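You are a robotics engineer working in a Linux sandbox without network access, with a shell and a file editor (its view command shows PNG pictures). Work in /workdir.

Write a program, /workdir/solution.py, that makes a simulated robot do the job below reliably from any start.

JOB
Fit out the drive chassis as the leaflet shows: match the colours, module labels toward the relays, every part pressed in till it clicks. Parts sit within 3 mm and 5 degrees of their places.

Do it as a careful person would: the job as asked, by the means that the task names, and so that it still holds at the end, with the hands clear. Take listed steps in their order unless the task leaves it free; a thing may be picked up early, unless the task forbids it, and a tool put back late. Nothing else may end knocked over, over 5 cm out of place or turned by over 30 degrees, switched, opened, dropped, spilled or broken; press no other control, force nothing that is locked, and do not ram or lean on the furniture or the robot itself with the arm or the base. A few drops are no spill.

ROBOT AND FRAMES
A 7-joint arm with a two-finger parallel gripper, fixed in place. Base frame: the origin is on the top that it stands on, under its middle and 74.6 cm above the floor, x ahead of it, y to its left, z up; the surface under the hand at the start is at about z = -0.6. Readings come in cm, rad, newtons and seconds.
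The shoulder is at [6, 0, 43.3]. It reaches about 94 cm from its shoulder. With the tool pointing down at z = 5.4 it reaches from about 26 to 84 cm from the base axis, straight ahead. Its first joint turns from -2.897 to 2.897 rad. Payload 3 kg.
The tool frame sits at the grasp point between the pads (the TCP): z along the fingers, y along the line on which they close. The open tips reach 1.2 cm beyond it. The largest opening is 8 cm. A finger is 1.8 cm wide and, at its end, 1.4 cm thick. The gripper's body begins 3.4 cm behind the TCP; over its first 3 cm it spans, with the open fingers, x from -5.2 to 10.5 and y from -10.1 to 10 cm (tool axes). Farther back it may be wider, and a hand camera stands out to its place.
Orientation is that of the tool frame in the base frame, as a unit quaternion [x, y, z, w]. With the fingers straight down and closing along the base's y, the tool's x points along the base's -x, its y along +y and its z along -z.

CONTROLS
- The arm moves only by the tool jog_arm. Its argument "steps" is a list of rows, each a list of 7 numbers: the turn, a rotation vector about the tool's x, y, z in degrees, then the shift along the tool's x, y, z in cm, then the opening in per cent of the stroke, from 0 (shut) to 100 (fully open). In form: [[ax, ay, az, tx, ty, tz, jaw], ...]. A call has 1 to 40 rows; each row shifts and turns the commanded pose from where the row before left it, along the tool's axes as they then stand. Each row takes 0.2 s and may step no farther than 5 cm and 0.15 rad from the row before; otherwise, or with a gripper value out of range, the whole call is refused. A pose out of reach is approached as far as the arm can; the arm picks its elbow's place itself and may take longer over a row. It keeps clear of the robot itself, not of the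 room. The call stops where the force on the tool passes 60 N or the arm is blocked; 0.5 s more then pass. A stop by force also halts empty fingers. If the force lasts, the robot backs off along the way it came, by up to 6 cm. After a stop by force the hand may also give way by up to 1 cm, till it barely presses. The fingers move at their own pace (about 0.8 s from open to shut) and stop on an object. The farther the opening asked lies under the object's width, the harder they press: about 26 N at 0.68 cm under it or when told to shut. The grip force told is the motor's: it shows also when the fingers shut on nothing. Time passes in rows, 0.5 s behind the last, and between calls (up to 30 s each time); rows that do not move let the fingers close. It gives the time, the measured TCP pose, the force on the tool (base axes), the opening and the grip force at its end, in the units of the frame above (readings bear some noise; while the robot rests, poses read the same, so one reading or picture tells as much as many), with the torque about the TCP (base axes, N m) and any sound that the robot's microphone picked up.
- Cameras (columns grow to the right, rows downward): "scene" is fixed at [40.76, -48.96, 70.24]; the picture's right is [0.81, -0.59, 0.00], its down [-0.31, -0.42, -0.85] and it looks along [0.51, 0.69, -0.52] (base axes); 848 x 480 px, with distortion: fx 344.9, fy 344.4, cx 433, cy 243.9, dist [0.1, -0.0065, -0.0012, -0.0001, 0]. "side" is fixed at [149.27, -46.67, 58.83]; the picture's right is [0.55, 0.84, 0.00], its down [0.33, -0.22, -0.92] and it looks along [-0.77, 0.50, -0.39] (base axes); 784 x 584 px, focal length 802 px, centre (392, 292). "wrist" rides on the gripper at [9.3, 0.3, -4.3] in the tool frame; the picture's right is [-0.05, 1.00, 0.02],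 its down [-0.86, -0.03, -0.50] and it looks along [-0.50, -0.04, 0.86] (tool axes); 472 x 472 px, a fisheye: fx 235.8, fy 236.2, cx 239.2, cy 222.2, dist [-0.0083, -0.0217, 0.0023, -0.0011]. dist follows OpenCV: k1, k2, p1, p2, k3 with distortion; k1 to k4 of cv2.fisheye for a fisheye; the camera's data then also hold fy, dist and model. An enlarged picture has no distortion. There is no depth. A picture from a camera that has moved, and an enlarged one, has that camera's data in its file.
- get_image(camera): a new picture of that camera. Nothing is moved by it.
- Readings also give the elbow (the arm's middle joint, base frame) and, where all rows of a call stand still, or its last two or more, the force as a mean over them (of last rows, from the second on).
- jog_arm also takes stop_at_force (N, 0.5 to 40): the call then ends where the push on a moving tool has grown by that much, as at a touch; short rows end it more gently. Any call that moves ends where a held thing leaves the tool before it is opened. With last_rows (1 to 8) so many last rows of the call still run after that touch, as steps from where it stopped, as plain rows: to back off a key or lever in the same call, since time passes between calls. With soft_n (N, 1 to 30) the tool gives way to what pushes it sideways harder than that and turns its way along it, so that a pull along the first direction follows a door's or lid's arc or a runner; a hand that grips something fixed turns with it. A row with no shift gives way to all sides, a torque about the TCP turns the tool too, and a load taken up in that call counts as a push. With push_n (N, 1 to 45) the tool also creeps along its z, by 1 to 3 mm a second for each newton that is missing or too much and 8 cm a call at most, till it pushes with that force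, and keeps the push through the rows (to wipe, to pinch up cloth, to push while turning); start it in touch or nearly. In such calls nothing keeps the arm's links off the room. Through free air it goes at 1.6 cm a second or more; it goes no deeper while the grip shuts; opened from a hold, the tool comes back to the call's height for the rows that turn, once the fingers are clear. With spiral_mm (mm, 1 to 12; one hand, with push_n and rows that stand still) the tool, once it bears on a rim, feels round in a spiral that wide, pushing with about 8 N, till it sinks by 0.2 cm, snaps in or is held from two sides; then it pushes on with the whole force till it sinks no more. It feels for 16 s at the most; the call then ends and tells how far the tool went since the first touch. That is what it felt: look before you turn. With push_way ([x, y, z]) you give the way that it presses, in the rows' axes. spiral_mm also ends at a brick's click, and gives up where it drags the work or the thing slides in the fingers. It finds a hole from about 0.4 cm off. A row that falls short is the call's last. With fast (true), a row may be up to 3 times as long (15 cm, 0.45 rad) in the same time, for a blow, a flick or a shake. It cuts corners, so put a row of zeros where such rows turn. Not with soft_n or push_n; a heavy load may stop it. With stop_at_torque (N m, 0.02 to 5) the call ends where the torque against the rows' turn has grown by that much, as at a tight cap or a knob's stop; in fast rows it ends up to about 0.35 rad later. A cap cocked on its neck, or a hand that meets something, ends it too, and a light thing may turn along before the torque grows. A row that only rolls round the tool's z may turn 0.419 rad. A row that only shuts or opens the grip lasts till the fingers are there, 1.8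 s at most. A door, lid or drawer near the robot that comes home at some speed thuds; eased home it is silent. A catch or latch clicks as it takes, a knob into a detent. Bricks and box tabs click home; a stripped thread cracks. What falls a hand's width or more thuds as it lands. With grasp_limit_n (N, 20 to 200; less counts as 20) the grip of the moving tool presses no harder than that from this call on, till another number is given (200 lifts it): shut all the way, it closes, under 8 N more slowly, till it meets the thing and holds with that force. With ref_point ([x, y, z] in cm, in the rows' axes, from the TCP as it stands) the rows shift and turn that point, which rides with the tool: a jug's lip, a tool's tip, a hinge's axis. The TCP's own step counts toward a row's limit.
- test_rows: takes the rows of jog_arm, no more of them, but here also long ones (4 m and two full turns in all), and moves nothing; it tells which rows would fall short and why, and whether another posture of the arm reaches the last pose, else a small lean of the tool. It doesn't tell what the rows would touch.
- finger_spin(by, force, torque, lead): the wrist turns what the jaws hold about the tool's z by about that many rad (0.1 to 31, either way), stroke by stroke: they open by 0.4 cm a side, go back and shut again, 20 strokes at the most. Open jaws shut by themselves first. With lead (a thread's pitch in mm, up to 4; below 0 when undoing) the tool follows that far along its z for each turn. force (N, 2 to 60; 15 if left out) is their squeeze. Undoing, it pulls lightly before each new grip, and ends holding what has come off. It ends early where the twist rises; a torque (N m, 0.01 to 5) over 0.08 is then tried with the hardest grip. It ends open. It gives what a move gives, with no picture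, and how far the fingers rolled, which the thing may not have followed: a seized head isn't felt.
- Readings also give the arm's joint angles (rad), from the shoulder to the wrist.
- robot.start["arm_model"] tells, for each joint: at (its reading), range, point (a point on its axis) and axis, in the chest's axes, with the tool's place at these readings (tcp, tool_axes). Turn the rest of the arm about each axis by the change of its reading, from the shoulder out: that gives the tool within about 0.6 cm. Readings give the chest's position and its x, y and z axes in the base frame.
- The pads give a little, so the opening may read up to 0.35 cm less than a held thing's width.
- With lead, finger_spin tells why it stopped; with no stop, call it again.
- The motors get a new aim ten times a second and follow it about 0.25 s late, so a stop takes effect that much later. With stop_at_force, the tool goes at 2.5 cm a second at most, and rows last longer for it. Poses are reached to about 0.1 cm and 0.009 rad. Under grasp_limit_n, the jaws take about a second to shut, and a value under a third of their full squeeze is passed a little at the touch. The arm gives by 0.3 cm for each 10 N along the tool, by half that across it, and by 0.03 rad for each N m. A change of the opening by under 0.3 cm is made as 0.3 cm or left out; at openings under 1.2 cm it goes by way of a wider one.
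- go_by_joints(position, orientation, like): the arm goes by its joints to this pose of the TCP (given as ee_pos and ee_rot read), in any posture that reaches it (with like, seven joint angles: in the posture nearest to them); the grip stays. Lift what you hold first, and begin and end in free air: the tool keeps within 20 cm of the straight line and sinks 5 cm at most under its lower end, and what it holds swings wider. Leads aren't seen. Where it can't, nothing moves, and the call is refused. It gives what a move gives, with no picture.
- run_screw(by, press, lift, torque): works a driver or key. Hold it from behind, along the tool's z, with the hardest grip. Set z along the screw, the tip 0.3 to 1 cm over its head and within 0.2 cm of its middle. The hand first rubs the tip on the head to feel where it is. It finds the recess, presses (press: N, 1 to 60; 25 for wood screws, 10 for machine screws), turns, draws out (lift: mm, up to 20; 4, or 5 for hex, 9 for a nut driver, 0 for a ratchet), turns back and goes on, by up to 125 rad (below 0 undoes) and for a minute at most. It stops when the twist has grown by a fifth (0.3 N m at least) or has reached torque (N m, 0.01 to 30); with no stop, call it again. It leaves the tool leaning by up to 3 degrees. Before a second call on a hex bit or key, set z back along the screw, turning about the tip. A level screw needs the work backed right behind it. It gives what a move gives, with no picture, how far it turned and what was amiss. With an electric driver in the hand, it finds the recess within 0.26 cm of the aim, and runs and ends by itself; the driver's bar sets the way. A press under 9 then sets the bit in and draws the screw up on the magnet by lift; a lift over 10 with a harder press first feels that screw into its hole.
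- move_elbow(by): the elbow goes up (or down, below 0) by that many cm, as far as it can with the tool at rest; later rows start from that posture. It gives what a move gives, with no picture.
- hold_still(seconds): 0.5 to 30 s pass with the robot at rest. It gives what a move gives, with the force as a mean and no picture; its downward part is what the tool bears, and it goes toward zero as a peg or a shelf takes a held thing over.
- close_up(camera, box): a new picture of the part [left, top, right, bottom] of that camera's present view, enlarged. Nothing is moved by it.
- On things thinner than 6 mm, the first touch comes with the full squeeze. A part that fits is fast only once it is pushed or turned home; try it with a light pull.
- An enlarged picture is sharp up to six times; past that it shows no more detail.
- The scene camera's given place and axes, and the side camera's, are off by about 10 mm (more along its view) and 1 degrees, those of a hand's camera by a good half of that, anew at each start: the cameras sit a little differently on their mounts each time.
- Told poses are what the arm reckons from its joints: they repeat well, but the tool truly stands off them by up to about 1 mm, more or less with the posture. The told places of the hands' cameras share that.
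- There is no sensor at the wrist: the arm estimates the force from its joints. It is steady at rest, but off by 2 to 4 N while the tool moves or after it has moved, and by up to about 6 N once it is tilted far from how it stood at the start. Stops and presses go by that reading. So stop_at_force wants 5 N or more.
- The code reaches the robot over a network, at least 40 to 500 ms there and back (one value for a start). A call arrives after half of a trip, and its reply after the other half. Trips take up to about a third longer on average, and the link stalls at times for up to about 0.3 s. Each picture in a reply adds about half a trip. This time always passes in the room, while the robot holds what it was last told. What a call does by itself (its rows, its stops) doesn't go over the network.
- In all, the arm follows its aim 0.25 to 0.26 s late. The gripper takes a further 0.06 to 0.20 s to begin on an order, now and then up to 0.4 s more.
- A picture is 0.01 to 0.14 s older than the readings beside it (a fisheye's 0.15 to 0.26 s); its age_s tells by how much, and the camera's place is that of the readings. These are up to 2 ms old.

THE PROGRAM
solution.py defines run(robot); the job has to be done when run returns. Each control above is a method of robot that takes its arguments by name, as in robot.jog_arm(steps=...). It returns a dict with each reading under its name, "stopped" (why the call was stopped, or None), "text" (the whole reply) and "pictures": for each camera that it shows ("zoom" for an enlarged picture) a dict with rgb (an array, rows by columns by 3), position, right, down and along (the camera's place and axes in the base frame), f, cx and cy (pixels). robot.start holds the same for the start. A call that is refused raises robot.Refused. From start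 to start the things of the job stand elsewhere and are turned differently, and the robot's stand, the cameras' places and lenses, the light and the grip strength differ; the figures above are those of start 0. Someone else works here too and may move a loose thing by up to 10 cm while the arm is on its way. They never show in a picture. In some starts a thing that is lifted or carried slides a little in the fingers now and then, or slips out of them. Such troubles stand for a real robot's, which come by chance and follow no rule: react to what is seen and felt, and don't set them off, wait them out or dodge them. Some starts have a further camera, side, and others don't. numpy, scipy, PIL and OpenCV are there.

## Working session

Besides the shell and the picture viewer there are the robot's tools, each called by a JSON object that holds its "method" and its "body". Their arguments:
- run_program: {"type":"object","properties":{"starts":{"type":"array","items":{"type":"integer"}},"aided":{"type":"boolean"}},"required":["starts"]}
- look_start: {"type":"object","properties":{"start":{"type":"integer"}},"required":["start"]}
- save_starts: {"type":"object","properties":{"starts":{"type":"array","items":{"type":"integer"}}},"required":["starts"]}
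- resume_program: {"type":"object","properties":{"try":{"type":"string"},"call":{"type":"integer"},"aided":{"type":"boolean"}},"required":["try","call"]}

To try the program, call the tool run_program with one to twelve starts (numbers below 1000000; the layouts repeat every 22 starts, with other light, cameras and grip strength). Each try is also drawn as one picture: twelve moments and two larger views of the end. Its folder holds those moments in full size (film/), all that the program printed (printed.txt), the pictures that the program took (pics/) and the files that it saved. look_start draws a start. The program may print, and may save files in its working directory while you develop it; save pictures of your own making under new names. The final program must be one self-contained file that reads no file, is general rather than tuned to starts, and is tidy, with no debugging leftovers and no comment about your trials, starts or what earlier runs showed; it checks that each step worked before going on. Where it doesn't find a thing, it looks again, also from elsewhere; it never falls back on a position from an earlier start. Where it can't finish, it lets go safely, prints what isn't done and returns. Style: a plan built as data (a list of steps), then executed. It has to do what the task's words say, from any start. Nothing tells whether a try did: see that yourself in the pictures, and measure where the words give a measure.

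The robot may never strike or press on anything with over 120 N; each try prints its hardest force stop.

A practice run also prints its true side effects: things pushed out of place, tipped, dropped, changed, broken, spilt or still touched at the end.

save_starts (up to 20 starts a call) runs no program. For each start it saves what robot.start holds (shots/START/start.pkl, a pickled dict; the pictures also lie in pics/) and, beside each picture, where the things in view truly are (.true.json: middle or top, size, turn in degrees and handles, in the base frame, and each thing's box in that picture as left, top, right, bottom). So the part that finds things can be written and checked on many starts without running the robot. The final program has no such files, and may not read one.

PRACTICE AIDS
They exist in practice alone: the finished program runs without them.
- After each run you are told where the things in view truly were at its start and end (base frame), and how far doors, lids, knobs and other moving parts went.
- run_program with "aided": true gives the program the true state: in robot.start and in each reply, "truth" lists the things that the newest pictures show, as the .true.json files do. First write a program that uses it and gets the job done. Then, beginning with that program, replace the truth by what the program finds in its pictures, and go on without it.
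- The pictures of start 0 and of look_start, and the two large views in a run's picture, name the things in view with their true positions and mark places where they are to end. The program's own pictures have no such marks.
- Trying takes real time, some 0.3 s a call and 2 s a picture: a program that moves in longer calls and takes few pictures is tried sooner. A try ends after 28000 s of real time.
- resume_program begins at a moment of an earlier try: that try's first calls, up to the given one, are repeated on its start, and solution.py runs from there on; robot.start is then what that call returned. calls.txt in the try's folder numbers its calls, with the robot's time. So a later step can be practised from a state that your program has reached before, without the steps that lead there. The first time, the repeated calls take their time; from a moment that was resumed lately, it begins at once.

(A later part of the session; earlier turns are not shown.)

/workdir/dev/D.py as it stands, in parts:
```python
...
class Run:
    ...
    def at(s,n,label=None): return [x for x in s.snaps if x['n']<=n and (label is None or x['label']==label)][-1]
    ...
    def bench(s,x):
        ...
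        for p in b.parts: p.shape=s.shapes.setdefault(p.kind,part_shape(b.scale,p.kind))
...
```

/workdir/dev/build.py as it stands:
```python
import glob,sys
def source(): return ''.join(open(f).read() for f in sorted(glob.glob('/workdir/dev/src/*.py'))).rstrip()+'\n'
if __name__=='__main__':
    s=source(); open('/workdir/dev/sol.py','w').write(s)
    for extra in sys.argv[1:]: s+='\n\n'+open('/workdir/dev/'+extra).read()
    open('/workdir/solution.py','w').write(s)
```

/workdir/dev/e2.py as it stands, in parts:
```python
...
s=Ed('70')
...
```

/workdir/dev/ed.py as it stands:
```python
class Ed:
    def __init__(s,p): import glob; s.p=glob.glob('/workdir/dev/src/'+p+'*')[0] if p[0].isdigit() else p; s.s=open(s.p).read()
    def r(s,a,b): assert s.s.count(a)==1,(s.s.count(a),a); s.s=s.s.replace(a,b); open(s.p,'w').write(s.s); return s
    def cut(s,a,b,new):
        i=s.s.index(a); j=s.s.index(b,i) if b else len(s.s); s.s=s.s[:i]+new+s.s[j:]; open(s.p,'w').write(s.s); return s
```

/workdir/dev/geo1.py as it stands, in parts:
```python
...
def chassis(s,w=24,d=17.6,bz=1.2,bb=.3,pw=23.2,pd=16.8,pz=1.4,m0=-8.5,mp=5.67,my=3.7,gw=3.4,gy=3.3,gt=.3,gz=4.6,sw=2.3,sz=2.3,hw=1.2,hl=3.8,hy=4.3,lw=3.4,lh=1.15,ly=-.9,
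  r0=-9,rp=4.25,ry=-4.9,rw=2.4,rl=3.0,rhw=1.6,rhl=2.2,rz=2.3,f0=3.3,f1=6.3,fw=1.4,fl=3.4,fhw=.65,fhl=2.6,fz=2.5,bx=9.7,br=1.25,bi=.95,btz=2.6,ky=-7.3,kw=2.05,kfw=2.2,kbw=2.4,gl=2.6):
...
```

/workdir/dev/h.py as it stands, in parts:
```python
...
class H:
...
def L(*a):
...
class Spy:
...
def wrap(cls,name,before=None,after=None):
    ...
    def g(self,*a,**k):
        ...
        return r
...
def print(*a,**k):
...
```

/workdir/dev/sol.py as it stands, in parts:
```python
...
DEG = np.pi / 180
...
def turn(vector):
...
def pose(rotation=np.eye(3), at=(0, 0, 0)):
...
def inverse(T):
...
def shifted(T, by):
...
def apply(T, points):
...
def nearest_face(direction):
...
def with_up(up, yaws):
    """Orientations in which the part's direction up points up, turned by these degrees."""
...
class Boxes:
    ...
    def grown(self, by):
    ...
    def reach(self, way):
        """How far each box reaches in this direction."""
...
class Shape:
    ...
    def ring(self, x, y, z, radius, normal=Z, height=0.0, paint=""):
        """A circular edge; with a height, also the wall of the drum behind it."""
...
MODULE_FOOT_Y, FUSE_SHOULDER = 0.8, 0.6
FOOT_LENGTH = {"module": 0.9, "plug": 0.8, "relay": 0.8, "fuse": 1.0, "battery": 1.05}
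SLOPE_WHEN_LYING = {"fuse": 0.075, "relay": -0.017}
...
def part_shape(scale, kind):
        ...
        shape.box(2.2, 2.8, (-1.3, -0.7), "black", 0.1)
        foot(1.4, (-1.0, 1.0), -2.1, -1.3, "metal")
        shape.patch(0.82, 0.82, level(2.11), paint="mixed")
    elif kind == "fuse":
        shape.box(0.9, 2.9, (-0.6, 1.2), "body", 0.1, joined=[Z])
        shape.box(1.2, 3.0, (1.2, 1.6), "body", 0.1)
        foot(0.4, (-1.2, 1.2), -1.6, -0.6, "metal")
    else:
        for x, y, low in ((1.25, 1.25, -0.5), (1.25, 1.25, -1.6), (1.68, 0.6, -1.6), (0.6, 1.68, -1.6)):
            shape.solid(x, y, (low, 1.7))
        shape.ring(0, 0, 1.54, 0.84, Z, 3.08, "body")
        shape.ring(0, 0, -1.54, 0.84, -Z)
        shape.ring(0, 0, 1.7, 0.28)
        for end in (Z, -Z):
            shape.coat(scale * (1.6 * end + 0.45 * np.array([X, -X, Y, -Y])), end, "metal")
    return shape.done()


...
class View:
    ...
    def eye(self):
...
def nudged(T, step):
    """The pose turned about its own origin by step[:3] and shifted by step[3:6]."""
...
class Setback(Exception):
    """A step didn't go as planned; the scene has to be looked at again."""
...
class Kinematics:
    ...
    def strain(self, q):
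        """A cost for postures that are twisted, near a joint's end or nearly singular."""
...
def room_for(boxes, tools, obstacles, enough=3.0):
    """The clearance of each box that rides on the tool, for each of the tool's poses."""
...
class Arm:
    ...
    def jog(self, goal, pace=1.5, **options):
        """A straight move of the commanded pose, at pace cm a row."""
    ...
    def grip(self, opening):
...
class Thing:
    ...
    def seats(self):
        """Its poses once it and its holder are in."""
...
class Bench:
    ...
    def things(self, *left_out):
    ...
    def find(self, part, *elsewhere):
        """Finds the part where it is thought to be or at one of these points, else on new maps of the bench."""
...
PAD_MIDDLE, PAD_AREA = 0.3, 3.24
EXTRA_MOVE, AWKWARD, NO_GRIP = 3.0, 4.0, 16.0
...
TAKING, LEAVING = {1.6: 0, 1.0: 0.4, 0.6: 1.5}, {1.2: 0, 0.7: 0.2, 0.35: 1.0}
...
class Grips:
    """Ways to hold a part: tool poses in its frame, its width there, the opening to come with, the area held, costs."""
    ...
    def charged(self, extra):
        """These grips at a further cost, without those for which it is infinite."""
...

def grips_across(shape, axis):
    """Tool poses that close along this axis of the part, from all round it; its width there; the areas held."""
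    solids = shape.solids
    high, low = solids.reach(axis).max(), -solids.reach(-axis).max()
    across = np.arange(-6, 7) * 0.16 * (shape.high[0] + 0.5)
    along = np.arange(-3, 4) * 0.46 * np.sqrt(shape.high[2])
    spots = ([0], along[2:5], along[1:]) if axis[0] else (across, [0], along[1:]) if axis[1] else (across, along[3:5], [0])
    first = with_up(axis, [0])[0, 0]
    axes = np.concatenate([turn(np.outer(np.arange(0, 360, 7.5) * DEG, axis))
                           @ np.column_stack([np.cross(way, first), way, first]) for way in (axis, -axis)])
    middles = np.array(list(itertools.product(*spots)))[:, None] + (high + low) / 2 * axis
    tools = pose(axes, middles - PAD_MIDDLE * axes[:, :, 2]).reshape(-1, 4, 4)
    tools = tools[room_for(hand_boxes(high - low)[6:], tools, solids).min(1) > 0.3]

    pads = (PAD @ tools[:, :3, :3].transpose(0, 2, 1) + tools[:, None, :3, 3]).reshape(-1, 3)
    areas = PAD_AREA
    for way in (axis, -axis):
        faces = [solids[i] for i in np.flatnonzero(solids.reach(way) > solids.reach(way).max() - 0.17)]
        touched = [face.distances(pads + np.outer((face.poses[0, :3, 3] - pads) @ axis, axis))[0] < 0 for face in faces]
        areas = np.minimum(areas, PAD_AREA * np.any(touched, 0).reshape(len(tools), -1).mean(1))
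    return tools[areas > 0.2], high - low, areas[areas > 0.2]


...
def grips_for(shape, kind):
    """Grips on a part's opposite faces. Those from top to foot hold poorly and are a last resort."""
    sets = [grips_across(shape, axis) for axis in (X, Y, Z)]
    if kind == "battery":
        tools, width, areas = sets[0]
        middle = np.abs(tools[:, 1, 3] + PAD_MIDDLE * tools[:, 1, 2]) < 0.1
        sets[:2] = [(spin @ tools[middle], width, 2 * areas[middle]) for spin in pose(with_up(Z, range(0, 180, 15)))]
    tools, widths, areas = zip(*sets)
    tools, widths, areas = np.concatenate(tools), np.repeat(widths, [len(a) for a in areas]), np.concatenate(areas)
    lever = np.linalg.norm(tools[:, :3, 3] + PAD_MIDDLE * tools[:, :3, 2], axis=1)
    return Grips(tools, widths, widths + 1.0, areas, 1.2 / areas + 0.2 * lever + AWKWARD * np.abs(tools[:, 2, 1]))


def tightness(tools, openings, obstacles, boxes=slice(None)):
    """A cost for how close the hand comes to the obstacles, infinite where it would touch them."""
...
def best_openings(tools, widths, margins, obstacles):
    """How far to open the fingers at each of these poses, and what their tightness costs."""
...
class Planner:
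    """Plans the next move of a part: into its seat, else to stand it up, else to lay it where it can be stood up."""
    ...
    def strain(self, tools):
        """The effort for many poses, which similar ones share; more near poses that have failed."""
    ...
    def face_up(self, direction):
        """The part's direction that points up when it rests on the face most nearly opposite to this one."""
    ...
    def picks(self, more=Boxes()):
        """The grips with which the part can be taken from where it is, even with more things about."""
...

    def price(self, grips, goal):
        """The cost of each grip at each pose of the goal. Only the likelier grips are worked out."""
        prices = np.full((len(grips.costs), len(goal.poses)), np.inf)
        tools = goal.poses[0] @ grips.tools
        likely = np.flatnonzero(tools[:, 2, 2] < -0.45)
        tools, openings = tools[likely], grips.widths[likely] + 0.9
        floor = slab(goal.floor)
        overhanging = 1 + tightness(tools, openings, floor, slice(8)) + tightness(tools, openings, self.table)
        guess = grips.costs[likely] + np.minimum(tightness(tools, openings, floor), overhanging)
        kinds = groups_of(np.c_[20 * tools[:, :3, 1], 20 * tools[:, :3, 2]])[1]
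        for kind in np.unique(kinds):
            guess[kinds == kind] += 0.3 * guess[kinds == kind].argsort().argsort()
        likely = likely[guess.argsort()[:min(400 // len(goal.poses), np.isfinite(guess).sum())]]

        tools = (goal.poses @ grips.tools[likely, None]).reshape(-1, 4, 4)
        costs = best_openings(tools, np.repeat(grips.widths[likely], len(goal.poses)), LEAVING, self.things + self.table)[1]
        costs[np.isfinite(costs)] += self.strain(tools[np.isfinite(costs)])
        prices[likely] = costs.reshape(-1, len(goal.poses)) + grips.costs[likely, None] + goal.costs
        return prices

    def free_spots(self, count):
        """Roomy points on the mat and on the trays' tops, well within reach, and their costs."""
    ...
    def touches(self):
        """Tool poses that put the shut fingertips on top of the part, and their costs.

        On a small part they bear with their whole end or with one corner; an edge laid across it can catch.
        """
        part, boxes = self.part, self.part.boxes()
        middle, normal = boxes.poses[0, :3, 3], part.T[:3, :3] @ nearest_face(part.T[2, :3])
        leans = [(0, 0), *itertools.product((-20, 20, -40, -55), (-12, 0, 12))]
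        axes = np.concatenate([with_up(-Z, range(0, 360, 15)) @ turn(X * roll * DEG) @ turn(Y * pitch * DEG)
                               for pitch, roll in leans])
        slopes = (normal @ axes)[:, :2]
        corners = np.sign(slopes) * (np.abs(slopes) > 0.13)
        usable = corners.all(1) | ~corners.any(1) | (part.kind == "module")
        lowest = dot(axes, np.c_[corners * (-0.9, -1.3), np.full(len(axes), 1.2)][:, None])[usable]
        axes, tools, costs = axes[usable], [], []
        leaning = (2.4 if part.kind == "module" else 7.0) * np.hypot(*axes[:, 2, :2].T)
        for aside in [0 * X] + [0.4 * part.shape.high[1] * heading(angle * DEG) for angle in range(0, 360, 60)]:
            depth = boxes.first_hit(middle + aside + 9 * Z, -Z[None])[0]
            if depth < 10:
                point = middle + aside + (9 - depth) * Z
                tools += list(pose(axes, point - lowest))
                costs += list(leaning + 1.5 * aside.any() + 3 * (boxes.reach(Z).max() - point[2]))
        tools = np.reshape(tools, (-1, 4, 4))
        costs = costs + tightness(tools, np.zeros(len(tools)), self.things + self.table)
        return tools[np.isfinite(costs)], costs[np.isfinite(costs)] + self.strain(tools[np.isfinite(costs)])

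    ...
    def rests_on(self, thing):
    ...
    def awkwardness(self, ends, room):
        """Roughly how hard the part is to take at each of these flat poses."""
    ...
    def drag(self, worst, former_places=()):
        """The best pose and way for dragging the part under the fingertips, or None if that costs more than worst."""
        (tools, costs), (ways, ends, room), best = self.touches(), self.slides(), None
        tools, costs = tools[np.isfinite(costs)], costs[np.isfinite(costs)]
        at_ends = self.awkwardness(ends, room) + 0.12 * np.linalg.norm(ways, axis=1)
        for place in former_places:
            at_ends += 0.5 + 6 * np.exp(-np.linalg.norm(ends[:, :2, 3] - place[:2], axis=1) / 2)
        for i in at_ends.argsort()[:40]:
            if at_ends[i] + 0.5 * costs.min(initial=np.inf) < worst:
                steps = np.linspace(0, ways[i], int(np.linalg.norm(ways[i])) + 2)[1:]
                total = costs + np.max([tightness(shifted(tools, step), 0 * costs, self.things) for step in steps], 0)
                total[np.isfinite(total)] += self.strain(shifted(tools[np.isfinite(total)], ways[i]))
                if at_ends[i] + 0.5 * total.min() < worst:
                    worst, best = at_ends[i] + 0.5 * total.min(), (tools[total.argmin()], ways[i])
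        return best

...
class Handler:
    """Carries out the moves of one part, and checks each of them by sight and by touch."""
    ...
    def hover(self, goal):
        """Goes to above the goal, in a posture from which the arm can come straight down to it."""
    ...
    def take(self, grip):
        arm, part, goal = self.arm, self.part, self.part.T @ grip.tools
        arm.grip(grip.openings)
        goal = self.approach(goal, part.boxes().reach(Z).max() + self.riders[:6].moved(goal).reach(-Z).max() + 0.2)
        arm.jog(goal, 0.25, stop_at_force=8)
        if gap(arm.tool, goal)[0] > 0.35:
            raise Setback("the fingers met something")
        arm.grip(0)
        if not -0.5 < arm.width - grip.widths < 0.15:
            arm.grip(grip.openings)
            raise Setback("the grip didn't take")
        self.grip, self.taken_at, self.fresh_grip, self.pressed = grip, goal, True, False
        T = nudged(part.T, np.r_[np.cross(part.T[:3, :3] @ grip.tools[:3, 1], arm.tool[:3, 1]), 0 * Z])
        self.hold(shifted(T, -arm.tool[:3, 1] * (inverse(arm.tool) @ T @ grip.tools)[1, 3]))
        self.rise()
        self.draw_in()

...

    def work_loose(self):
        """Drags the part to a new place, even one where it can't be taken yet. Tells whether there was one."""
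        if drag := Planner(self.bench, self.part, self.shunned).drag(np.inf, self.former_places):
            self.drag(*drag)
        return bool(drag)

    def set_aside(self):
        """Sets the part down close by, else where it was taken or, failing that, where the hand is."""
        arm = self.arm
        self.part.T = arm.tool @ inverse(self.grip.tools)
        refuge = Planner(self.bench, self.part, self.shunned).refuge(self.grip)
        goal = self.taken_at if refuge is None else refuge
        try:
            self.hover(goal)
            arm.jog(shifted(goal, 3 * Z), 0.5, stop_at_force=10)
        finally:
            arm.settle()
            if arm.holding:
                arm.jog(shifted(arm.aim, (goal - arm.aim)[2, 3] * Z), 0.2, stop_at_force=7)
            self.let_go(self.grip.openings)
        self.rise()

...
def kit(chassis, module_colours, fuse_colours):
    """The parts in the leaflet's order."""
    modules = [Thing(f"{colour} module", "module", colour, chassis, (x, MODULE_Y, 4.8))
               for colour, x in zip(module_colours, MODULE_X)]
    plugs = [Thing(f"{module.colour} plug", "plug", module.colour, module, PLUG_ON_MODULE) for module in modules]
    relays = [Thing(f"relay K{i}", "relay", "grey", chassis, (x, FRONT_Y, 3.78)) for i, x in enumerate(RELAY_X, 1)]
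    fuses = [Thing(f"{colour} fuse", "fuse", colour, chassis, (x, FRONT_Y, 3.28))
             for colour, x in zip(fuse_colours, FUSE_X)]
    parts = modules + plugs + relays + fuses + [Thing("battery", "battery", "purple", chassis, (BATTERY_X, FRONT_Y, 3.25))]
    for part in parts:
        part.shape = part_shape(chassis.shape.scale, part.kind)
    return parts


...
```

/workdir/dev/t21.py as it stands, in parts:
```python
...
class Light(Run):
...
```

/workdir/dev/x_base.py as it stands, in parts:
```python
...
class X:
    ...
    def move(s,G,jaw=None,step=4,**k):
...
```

View /workdir/pics/m1.png

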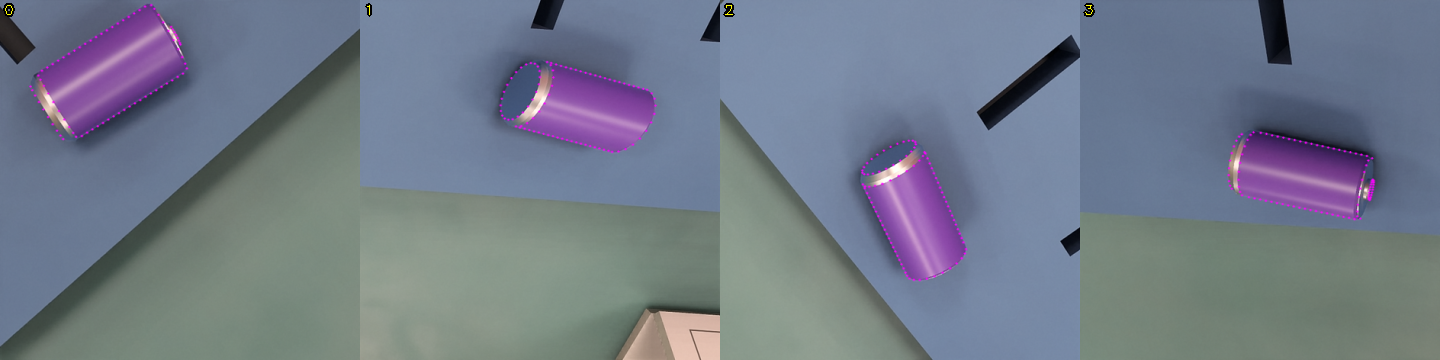

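```bash
cd /workdir/dev; export OMP_NUM_THREADS=1 OPENBLAS_NUM_THREADS=1; python3 - <<'E'
from ed import Ed
Ed('20').r("((1.25, 1.25, -0.5), (1.25, 1.25, -1.6), (1.68, 0.6, -1.6), (0.6, 1.68, -1.6))","((1.25, 1.25, -0.5), (1.25, 1.25, -1.68), (1.68, 0.6, -1.68), (0.6, 1.68, -1.68))").r('''        shape.ring(0, 0, 1.54, 0.84, Z, 3.08, "body")
        shape.ring(0, 0, -1.54, 0.84, -Z)
''','''        shape.ring(0, 0, 1.54, 0.84, Z, 2.94, "body")
        shape.ring(0, 0, -1.4, 0.84, 0 * Z)
        shape.ring(0, 0, -1.68, 0.75, -Z)
''').r('"battery": 1.05}','"battery": 1.1}')
Ed('90').r("FRONT_Y, 3.25)","FRONT_Y, 3.28)")
Ed('80').r('''        middle = np.abs(tools[:, 1, 3] + PAD_MIDDLE * tools[:, 1, 2]) < 0.1
        sets[:2] = [(spin @ tools[middle], width, 2 * areas[middle]) for spin in pose(with_up(Z, range(0, 180, 15)))]
''','''        centred = np.abs(tools[:, 1, 3] + PAD_MIDDLE * tools[:, 1, 2]) < 0.1
        sets[:2] = [(spin @ tools, width, (1 + centred) * areas) for spin in pose(with_up(Z, range(0, 180, 15)))]
''').r('''    def price(self, grips, goal):''','''    def askew_pick(self):
        """The best grip that isn't square to the part's faces, so that it turns as the fingers shut; or None."""
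        T, boxes = self.part.T, self.part.boxes()
        axes = leaning_axes(itertools.product((0, -15, 15, -30, 30, -45), (0, -15, 15)), 7.5)
        square = np.abs(axes[:, :, 1] @ T[:3, :3])
        skew = np.arccos(square.max(1).clip(0, 1)) / DEG
        ends = np.array([(boxes.reach(way).max(), -boxes.reach(-way).max()) for way in axes[:, :, 1]])
        middle = boxes.poses[0, :3, 3]
        middles = middle + (ends.mean(1) - axes[:, :, 1] @ middle)[:, None] * axes[:, :, 1]
        sets = [(pose(axes, middles + rise * Z - PAD_MIDDLE * axes[:, :, 2]), np.round(ends @ (1, -1), 1),
                 (skew / 15) ** 2 + 2 * square[:, 2] + 2 * rise + 1 + axes[:, 2, 2])
                for rise in np.arange(0, boxes.reach(Z).max() - middle[2] + 0.3, 0.35)]
        tools, widths, costs = (np.concatenate(column) for column in zip(*sets))
        openings, tight = best_openings(tools, widths, TAKING, self.things + self.table + boxes.grown(-0.1))
        grips = Grips(inverse(T) @ tools, widths, openings, 0 * widths, costs).charged(tight)
        grips = grips.charged(self.strain(T @ grips.tools))
        return grips[grips.costs.argmin()] if len(grips.costs) else None

    def price(self, grips, goal):''').r('''        leans = [(0, 0), *itertools.product((-20, 20, -40, -55), (-12, 0, 12))]
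        axes = np.concatenate([with_up(-Z, range(0, 360, 15)) @ turn(X * roll * DEG) @ turn(Y * pitch * DEG)
                               for pitch, roll in leans])
''','''        axes = leaning_axes([(0, 0), *itertools.product((-20, 20, -40, -55), (-12, 0, 12))], 15)
''').r('''def grips_across(shape, axis):''','''def leaning_axes(leans, step):
    """Tool axes that point down but for these pitches and rolls, turned all round in steps of so many degrees."""
    upright = with_up(-Z, np.arange(0, 360, step))
    return np.concatenate([upright @ turn(X * roll * DEG) @ turn(Y * pitch * DEG) for pitch, roll in leans])


def grips_across(shape, axis):''').r('''        at_ends = self.awkwardness(ends, room) + 0.12 * np.linalg.norm(ways, axis=1)
''','''        rolling = NO_GRIP * (self.part.kind == "battery")
        at_ends = self.awkwardness(ends, room) + 0.12 * np.linalg.norm(ways, axis=1) + rolling
''')
Ed('85').r('''        if not -0.5 < arm.width - grip.widths < 0.15:
            arm.grip(grip.openings)
            raise Setback("the grip didn't take")
        self.grip, self.taken_at, self.fresh_grip, self.pressed = grip, goal, True, False
        T = nudged(part.T, np.r_[np.cross(part.T[:3, :3] @ grip.tools[:3, 1], arm.tool[:3, 1]), 0 * Z])
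''','''        narrowest = grip.widths - 0.5 if grip.areas else 0.3
        if not narrowest < arm.width < grip.widths + 0.15:
            arm.grip(grip.openings)
            raise Setback("the grip didn't take")
        self.grip, self.taken_at, self.fresh_grip, self.pressed = grip, goal, grip.areas > 0, False
        T = nudged(part.T, np.r_[np.cross(part.T[:3, :3] @ nearest_face(grip.tools[:3, 1]), arm.tool[:3, 1]), 0 * Z])
''').cut('    def work_loose(self):','    def set_aside(self):','''    def work_loose(self):
        """Drags the part to any new place or, if that promises little, lifts it out askew. Tells whether it could."""
        planner = Planner(self.bench, self.part, self.shunned)
        drag = planner.drag(np.inf, self.former_places)
        stuck = not drag or len(self.former_places) > 6 or planner.rests_on(self.bench.chassis)
        if grip := stuck and planner.askew_pick():
            self.take(grip)
            self.set_aside()
            self.bench.find(self.part)
        elif drag:
            self.drag(*drag)
        return bool(grip or drag)

''')
E
cat > t32.py <<'E'
from t21 import *
r=Light('023_start186'); b,p,_=r.bench(r.at(1194,'plan')); pl=Planner(b,p); t0=time.time(); g=pl.askew_pick()
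def say(g): return None if g is None else (round(float(g.costs),1),g.tools[:3,1].round(2).tolist(),float(g.widths),round(float(g.openings),1),np.degrees(np.arcsin((p.T@g.tools)[2,:2])).round().tolist())
print(p.name,(inverse(b.chassis.T)@p.T)[:3].round(2).tolist(),say(g),time.time()-t0)
rng=np.random.default_rng(int(sys.argv[1]))
for i in (7,10,12,13):
    for j,q in enumerate(b.parts): q.seated=j<i; q.T=q.seats()[0] if j<i else None
    p=b.parts[i]; res=[]
    while len(res)<10:
        p.T=np.eye(4); up=Planner(b,p).face_up(X if i in(12,13) else (X,Y,-Z)[rng.integers(3)]); R=with_up(up,[rng.uniform(0,360)])[0]
        p.T=pose(R,apply(b.chassis.T,(rng.uniform(-10,10),rng.uniform(-3,0),1.6*b.scale+p.shape.solids.reach(-up).max())))
        if room_for(p.shape.solids,shifted(p.T,.1*Z),b.things(p)).min()<0: continue
        pl=Planner(b,p); c=pl.picks().costs.min(initial=99)
        res.append('%.0f'%c if c<99 else 'A%s'%((say(pl.askew_pick()) or [None])[0],))
    print(p.name,res,flush=True)
E
python3 t32.py 1 > /tmp/a.txt & python3 t32.py 2 | tail -n +2; wait; cat /tmp/a.txt
```

```text
teal plug ['A7.2', 'A10.2', '7', 'A6.4', '2', '9', '3', '6', 'A6.8', 'ANone']
relay K3 ['A9.0', '2', '1', '7', '10', '3', '2', '6', '7', 'A3.5']
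blue fuse ['ANone', 'ANone', 'ANone', 'ANone', 'ANone', 'ANone', 'ANone', 'ANone', 'ANone', 'ANone']
battery ['ANone', 'ANone', '9', 'ANone', 'ANone', 'ANone', 'ANone', '7', 'ANone', 'ANone']
relay K2 [[-0.62, 0.01, 0.79, -0.51], [0.79, 0.01, 0.61, -1.45], [-0.0, 1.0, -0.02, 2.86]] None 1.6460914611816406
teal plug ['4', 'A9.4', '2', '2', 'A6.7', '2', 'A10.0', '2', '1', '6']
relay K3 ['6', 'A3.9', 'A7.0', '6', '1', '2', 'A11.4', '6', '5', '7']
blue fuse ['ANone', 'ANone', 'ANone', 'ANone', '3', 'ANone', 'ANone', 'ANone', 'ANone', 'ANone']
battery ['ANone', 'A6.9', 'ANone', 'ANone', 'ANone', '7', '6', 'A7.5', 'A5.0', 'ANone']
```

```bash
cd /workdir/dev; export OMP_NUM_THREADS=1 OPENBLAS_NUM_THREADS=1; python3 - <<'E'
from ed import Ed
Ed('80').cut('    def askew_pick(self):','    def price(self, grips, goal):','''    def askew_pick(self):
        """The best grip that isn't square to the part's faces, so that it turns as the fingers shut; or None."""
        T, boxes = self.part.T, self.part.boxes()
        axes = leaning_axes(itertools.product((0, -8, 8, -16, 16, -28, 28, -40, -52), (0, -15, 15)), 7.5)
        closing, middle = axes[:, :, 1], boxes.poses[0, :3, 3]
        square = np.abs(closing @ T[:3, :3])
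        ends = np.array([(boxes.reach(way).max(), -boxes.reach(-way).max()) for way in closing])
        centred = middle + (ends.mean(1) - closing @ middle)[:, None] * closing - PAD_MIDDLE * axes[:, :, 2]
        sets = [(pose(axes, centred + rise * Z + aside * np.cross(closing, Z)), np.round(ends @ (1, -1), 1),
                 30 * (1 - square.max(1)) + 2 * square[:, 2] + 2 * rise + 2 * abs(aside) + 1 + axes[:, 2, 2])
                for rise in np.arange(0, boxes.reach(Z).max() - middle[2] + 0.45, 0.25) for aside in (0, -0.6, 0.6)]
        tools, widths, costs = (np.concatenate(column) for column in zip(*sets))
        grips = Grips(inverse(T) @ tools, widths, widths, 0 * widths, costs)
        grips = grips[np.isfinite(tightness(tools, 0 * widths, self.things + self.table, slice(6, None)))]
        openings, costs = best_openings(T @ grips.tools, grips.widths, TAKING, self.things + self.table + boxes.grown(-0.1))
        grips = replace(grips, openings=openings).charged(costs)
        grips = grips.charged(self.strain(T @ grips.tools))
        return grips[grips.costs.argmin()] if len(grips.costs) else None

''')
E
python3 t32.py 1 > /tmp/a.txt & python3 t32.py 2 | tail -n +2; wait; cat /tmp/a.txt
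```

```text
teal plug ['A7.3', 'A9.0', '7', 'A5.8', '2', '9', '3', '6', 'A6.3', 'A6.0']
relay K3 ['A9.0', '2', '1', '7', '10', '3', '2', '6', '7', 'A3.5']
blue fuse ['A5.9', 'A7.6', 'A6.3', 'ANone', 'A5.9', 'ANone', 'ANone', 'ANone', 'ANone', 'ANone']
battery ['ANone', 'A7.9', '9', 'A8.1', 'A9.8', 'A8.6', 'A6.9', '7', 'ANone', 'ANone']
relay K2 [[-0.62, 0.01, 0.79, -0.51], [0.79, 0.01, 0.61, -1.45], [-0.0, 1.0, -0.02, 2.86]] (10.4, [-0.58, 0.01, 0.81], 4.4, 6.0, [16.0, 0.0]) 2.6058497428894043
teal plug ['4', 'A9.1', '2', '2', 'A6.7', '2', 'A10.1', '2', '1', '6']
relay K3 ['6', 'A3.8', 'A5.6', '6', '1', '2', 'A10.6', '6', '5', '7']
blue fuse ['A7.3', 'A9.6', 'ANone', 'A7.2', '3', 'A5.8', 'ANone', 'A5.7', 'ANone', 'ANone']
battery ['ANone', 'A6.7', 'A11.2', 'A6.6', 'A11.2', '7', '6', 'A8.0', 'A5.1', 'A6.8']
```

```bash
cd /workdir/dev; cat > f2.py <<'E'
_put=Handler.put
def put(self,move):
    p,arm,b=self.part,self.arm,self.bench
    if move.holder is p.holder and p.name in ('relay K2','battery') and not getattr(p,'forced',0):
        p.forced=1; rng=np.random.default_rng(int(abs(b.table)*1e5))
        goal=move.T@self.grip.tools
        if p.kind=='battery':
            at=next(Planner(b,p).free_spots(1))[0] if rng.random()<.7 else apply(b.chassis.T,(rng.uniform(2,9),-2,1.6))
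            goal=pose(goal[:3,:3]@turn(Y*0.6),at+7*Z)
        else: goal=shifted(goal,b.chassis.T[:3,:3]@(rng.uniform(-1,8),rng.uniform(2,3),4.5))
        self.hover(goal); arm.jog(goal,1,stop_at_force=10)
        L('FORCED DROP',p.name); arm.grip(arm.width+1); arm.jog(shifted(arm.aim,4*Z)); arm.grip(0); self.heading_for=None
        raise Setback('forced')
    return _put(self,move)
Handler.put=put
wrap(Planner,'askew_pick',after=lambda s,r,*a:(L('ASKEW',s.part.name,r and (r.costs,r.tools[:3,1],r.widths)),H.events.append(f'{H.n}A')))
E
python3 build.py h.py f2.py; python3 -c "import sys; sys.path.insert(0,'/workdir'); import solution"; cp -r src src_024
```

```text
(no output)
```

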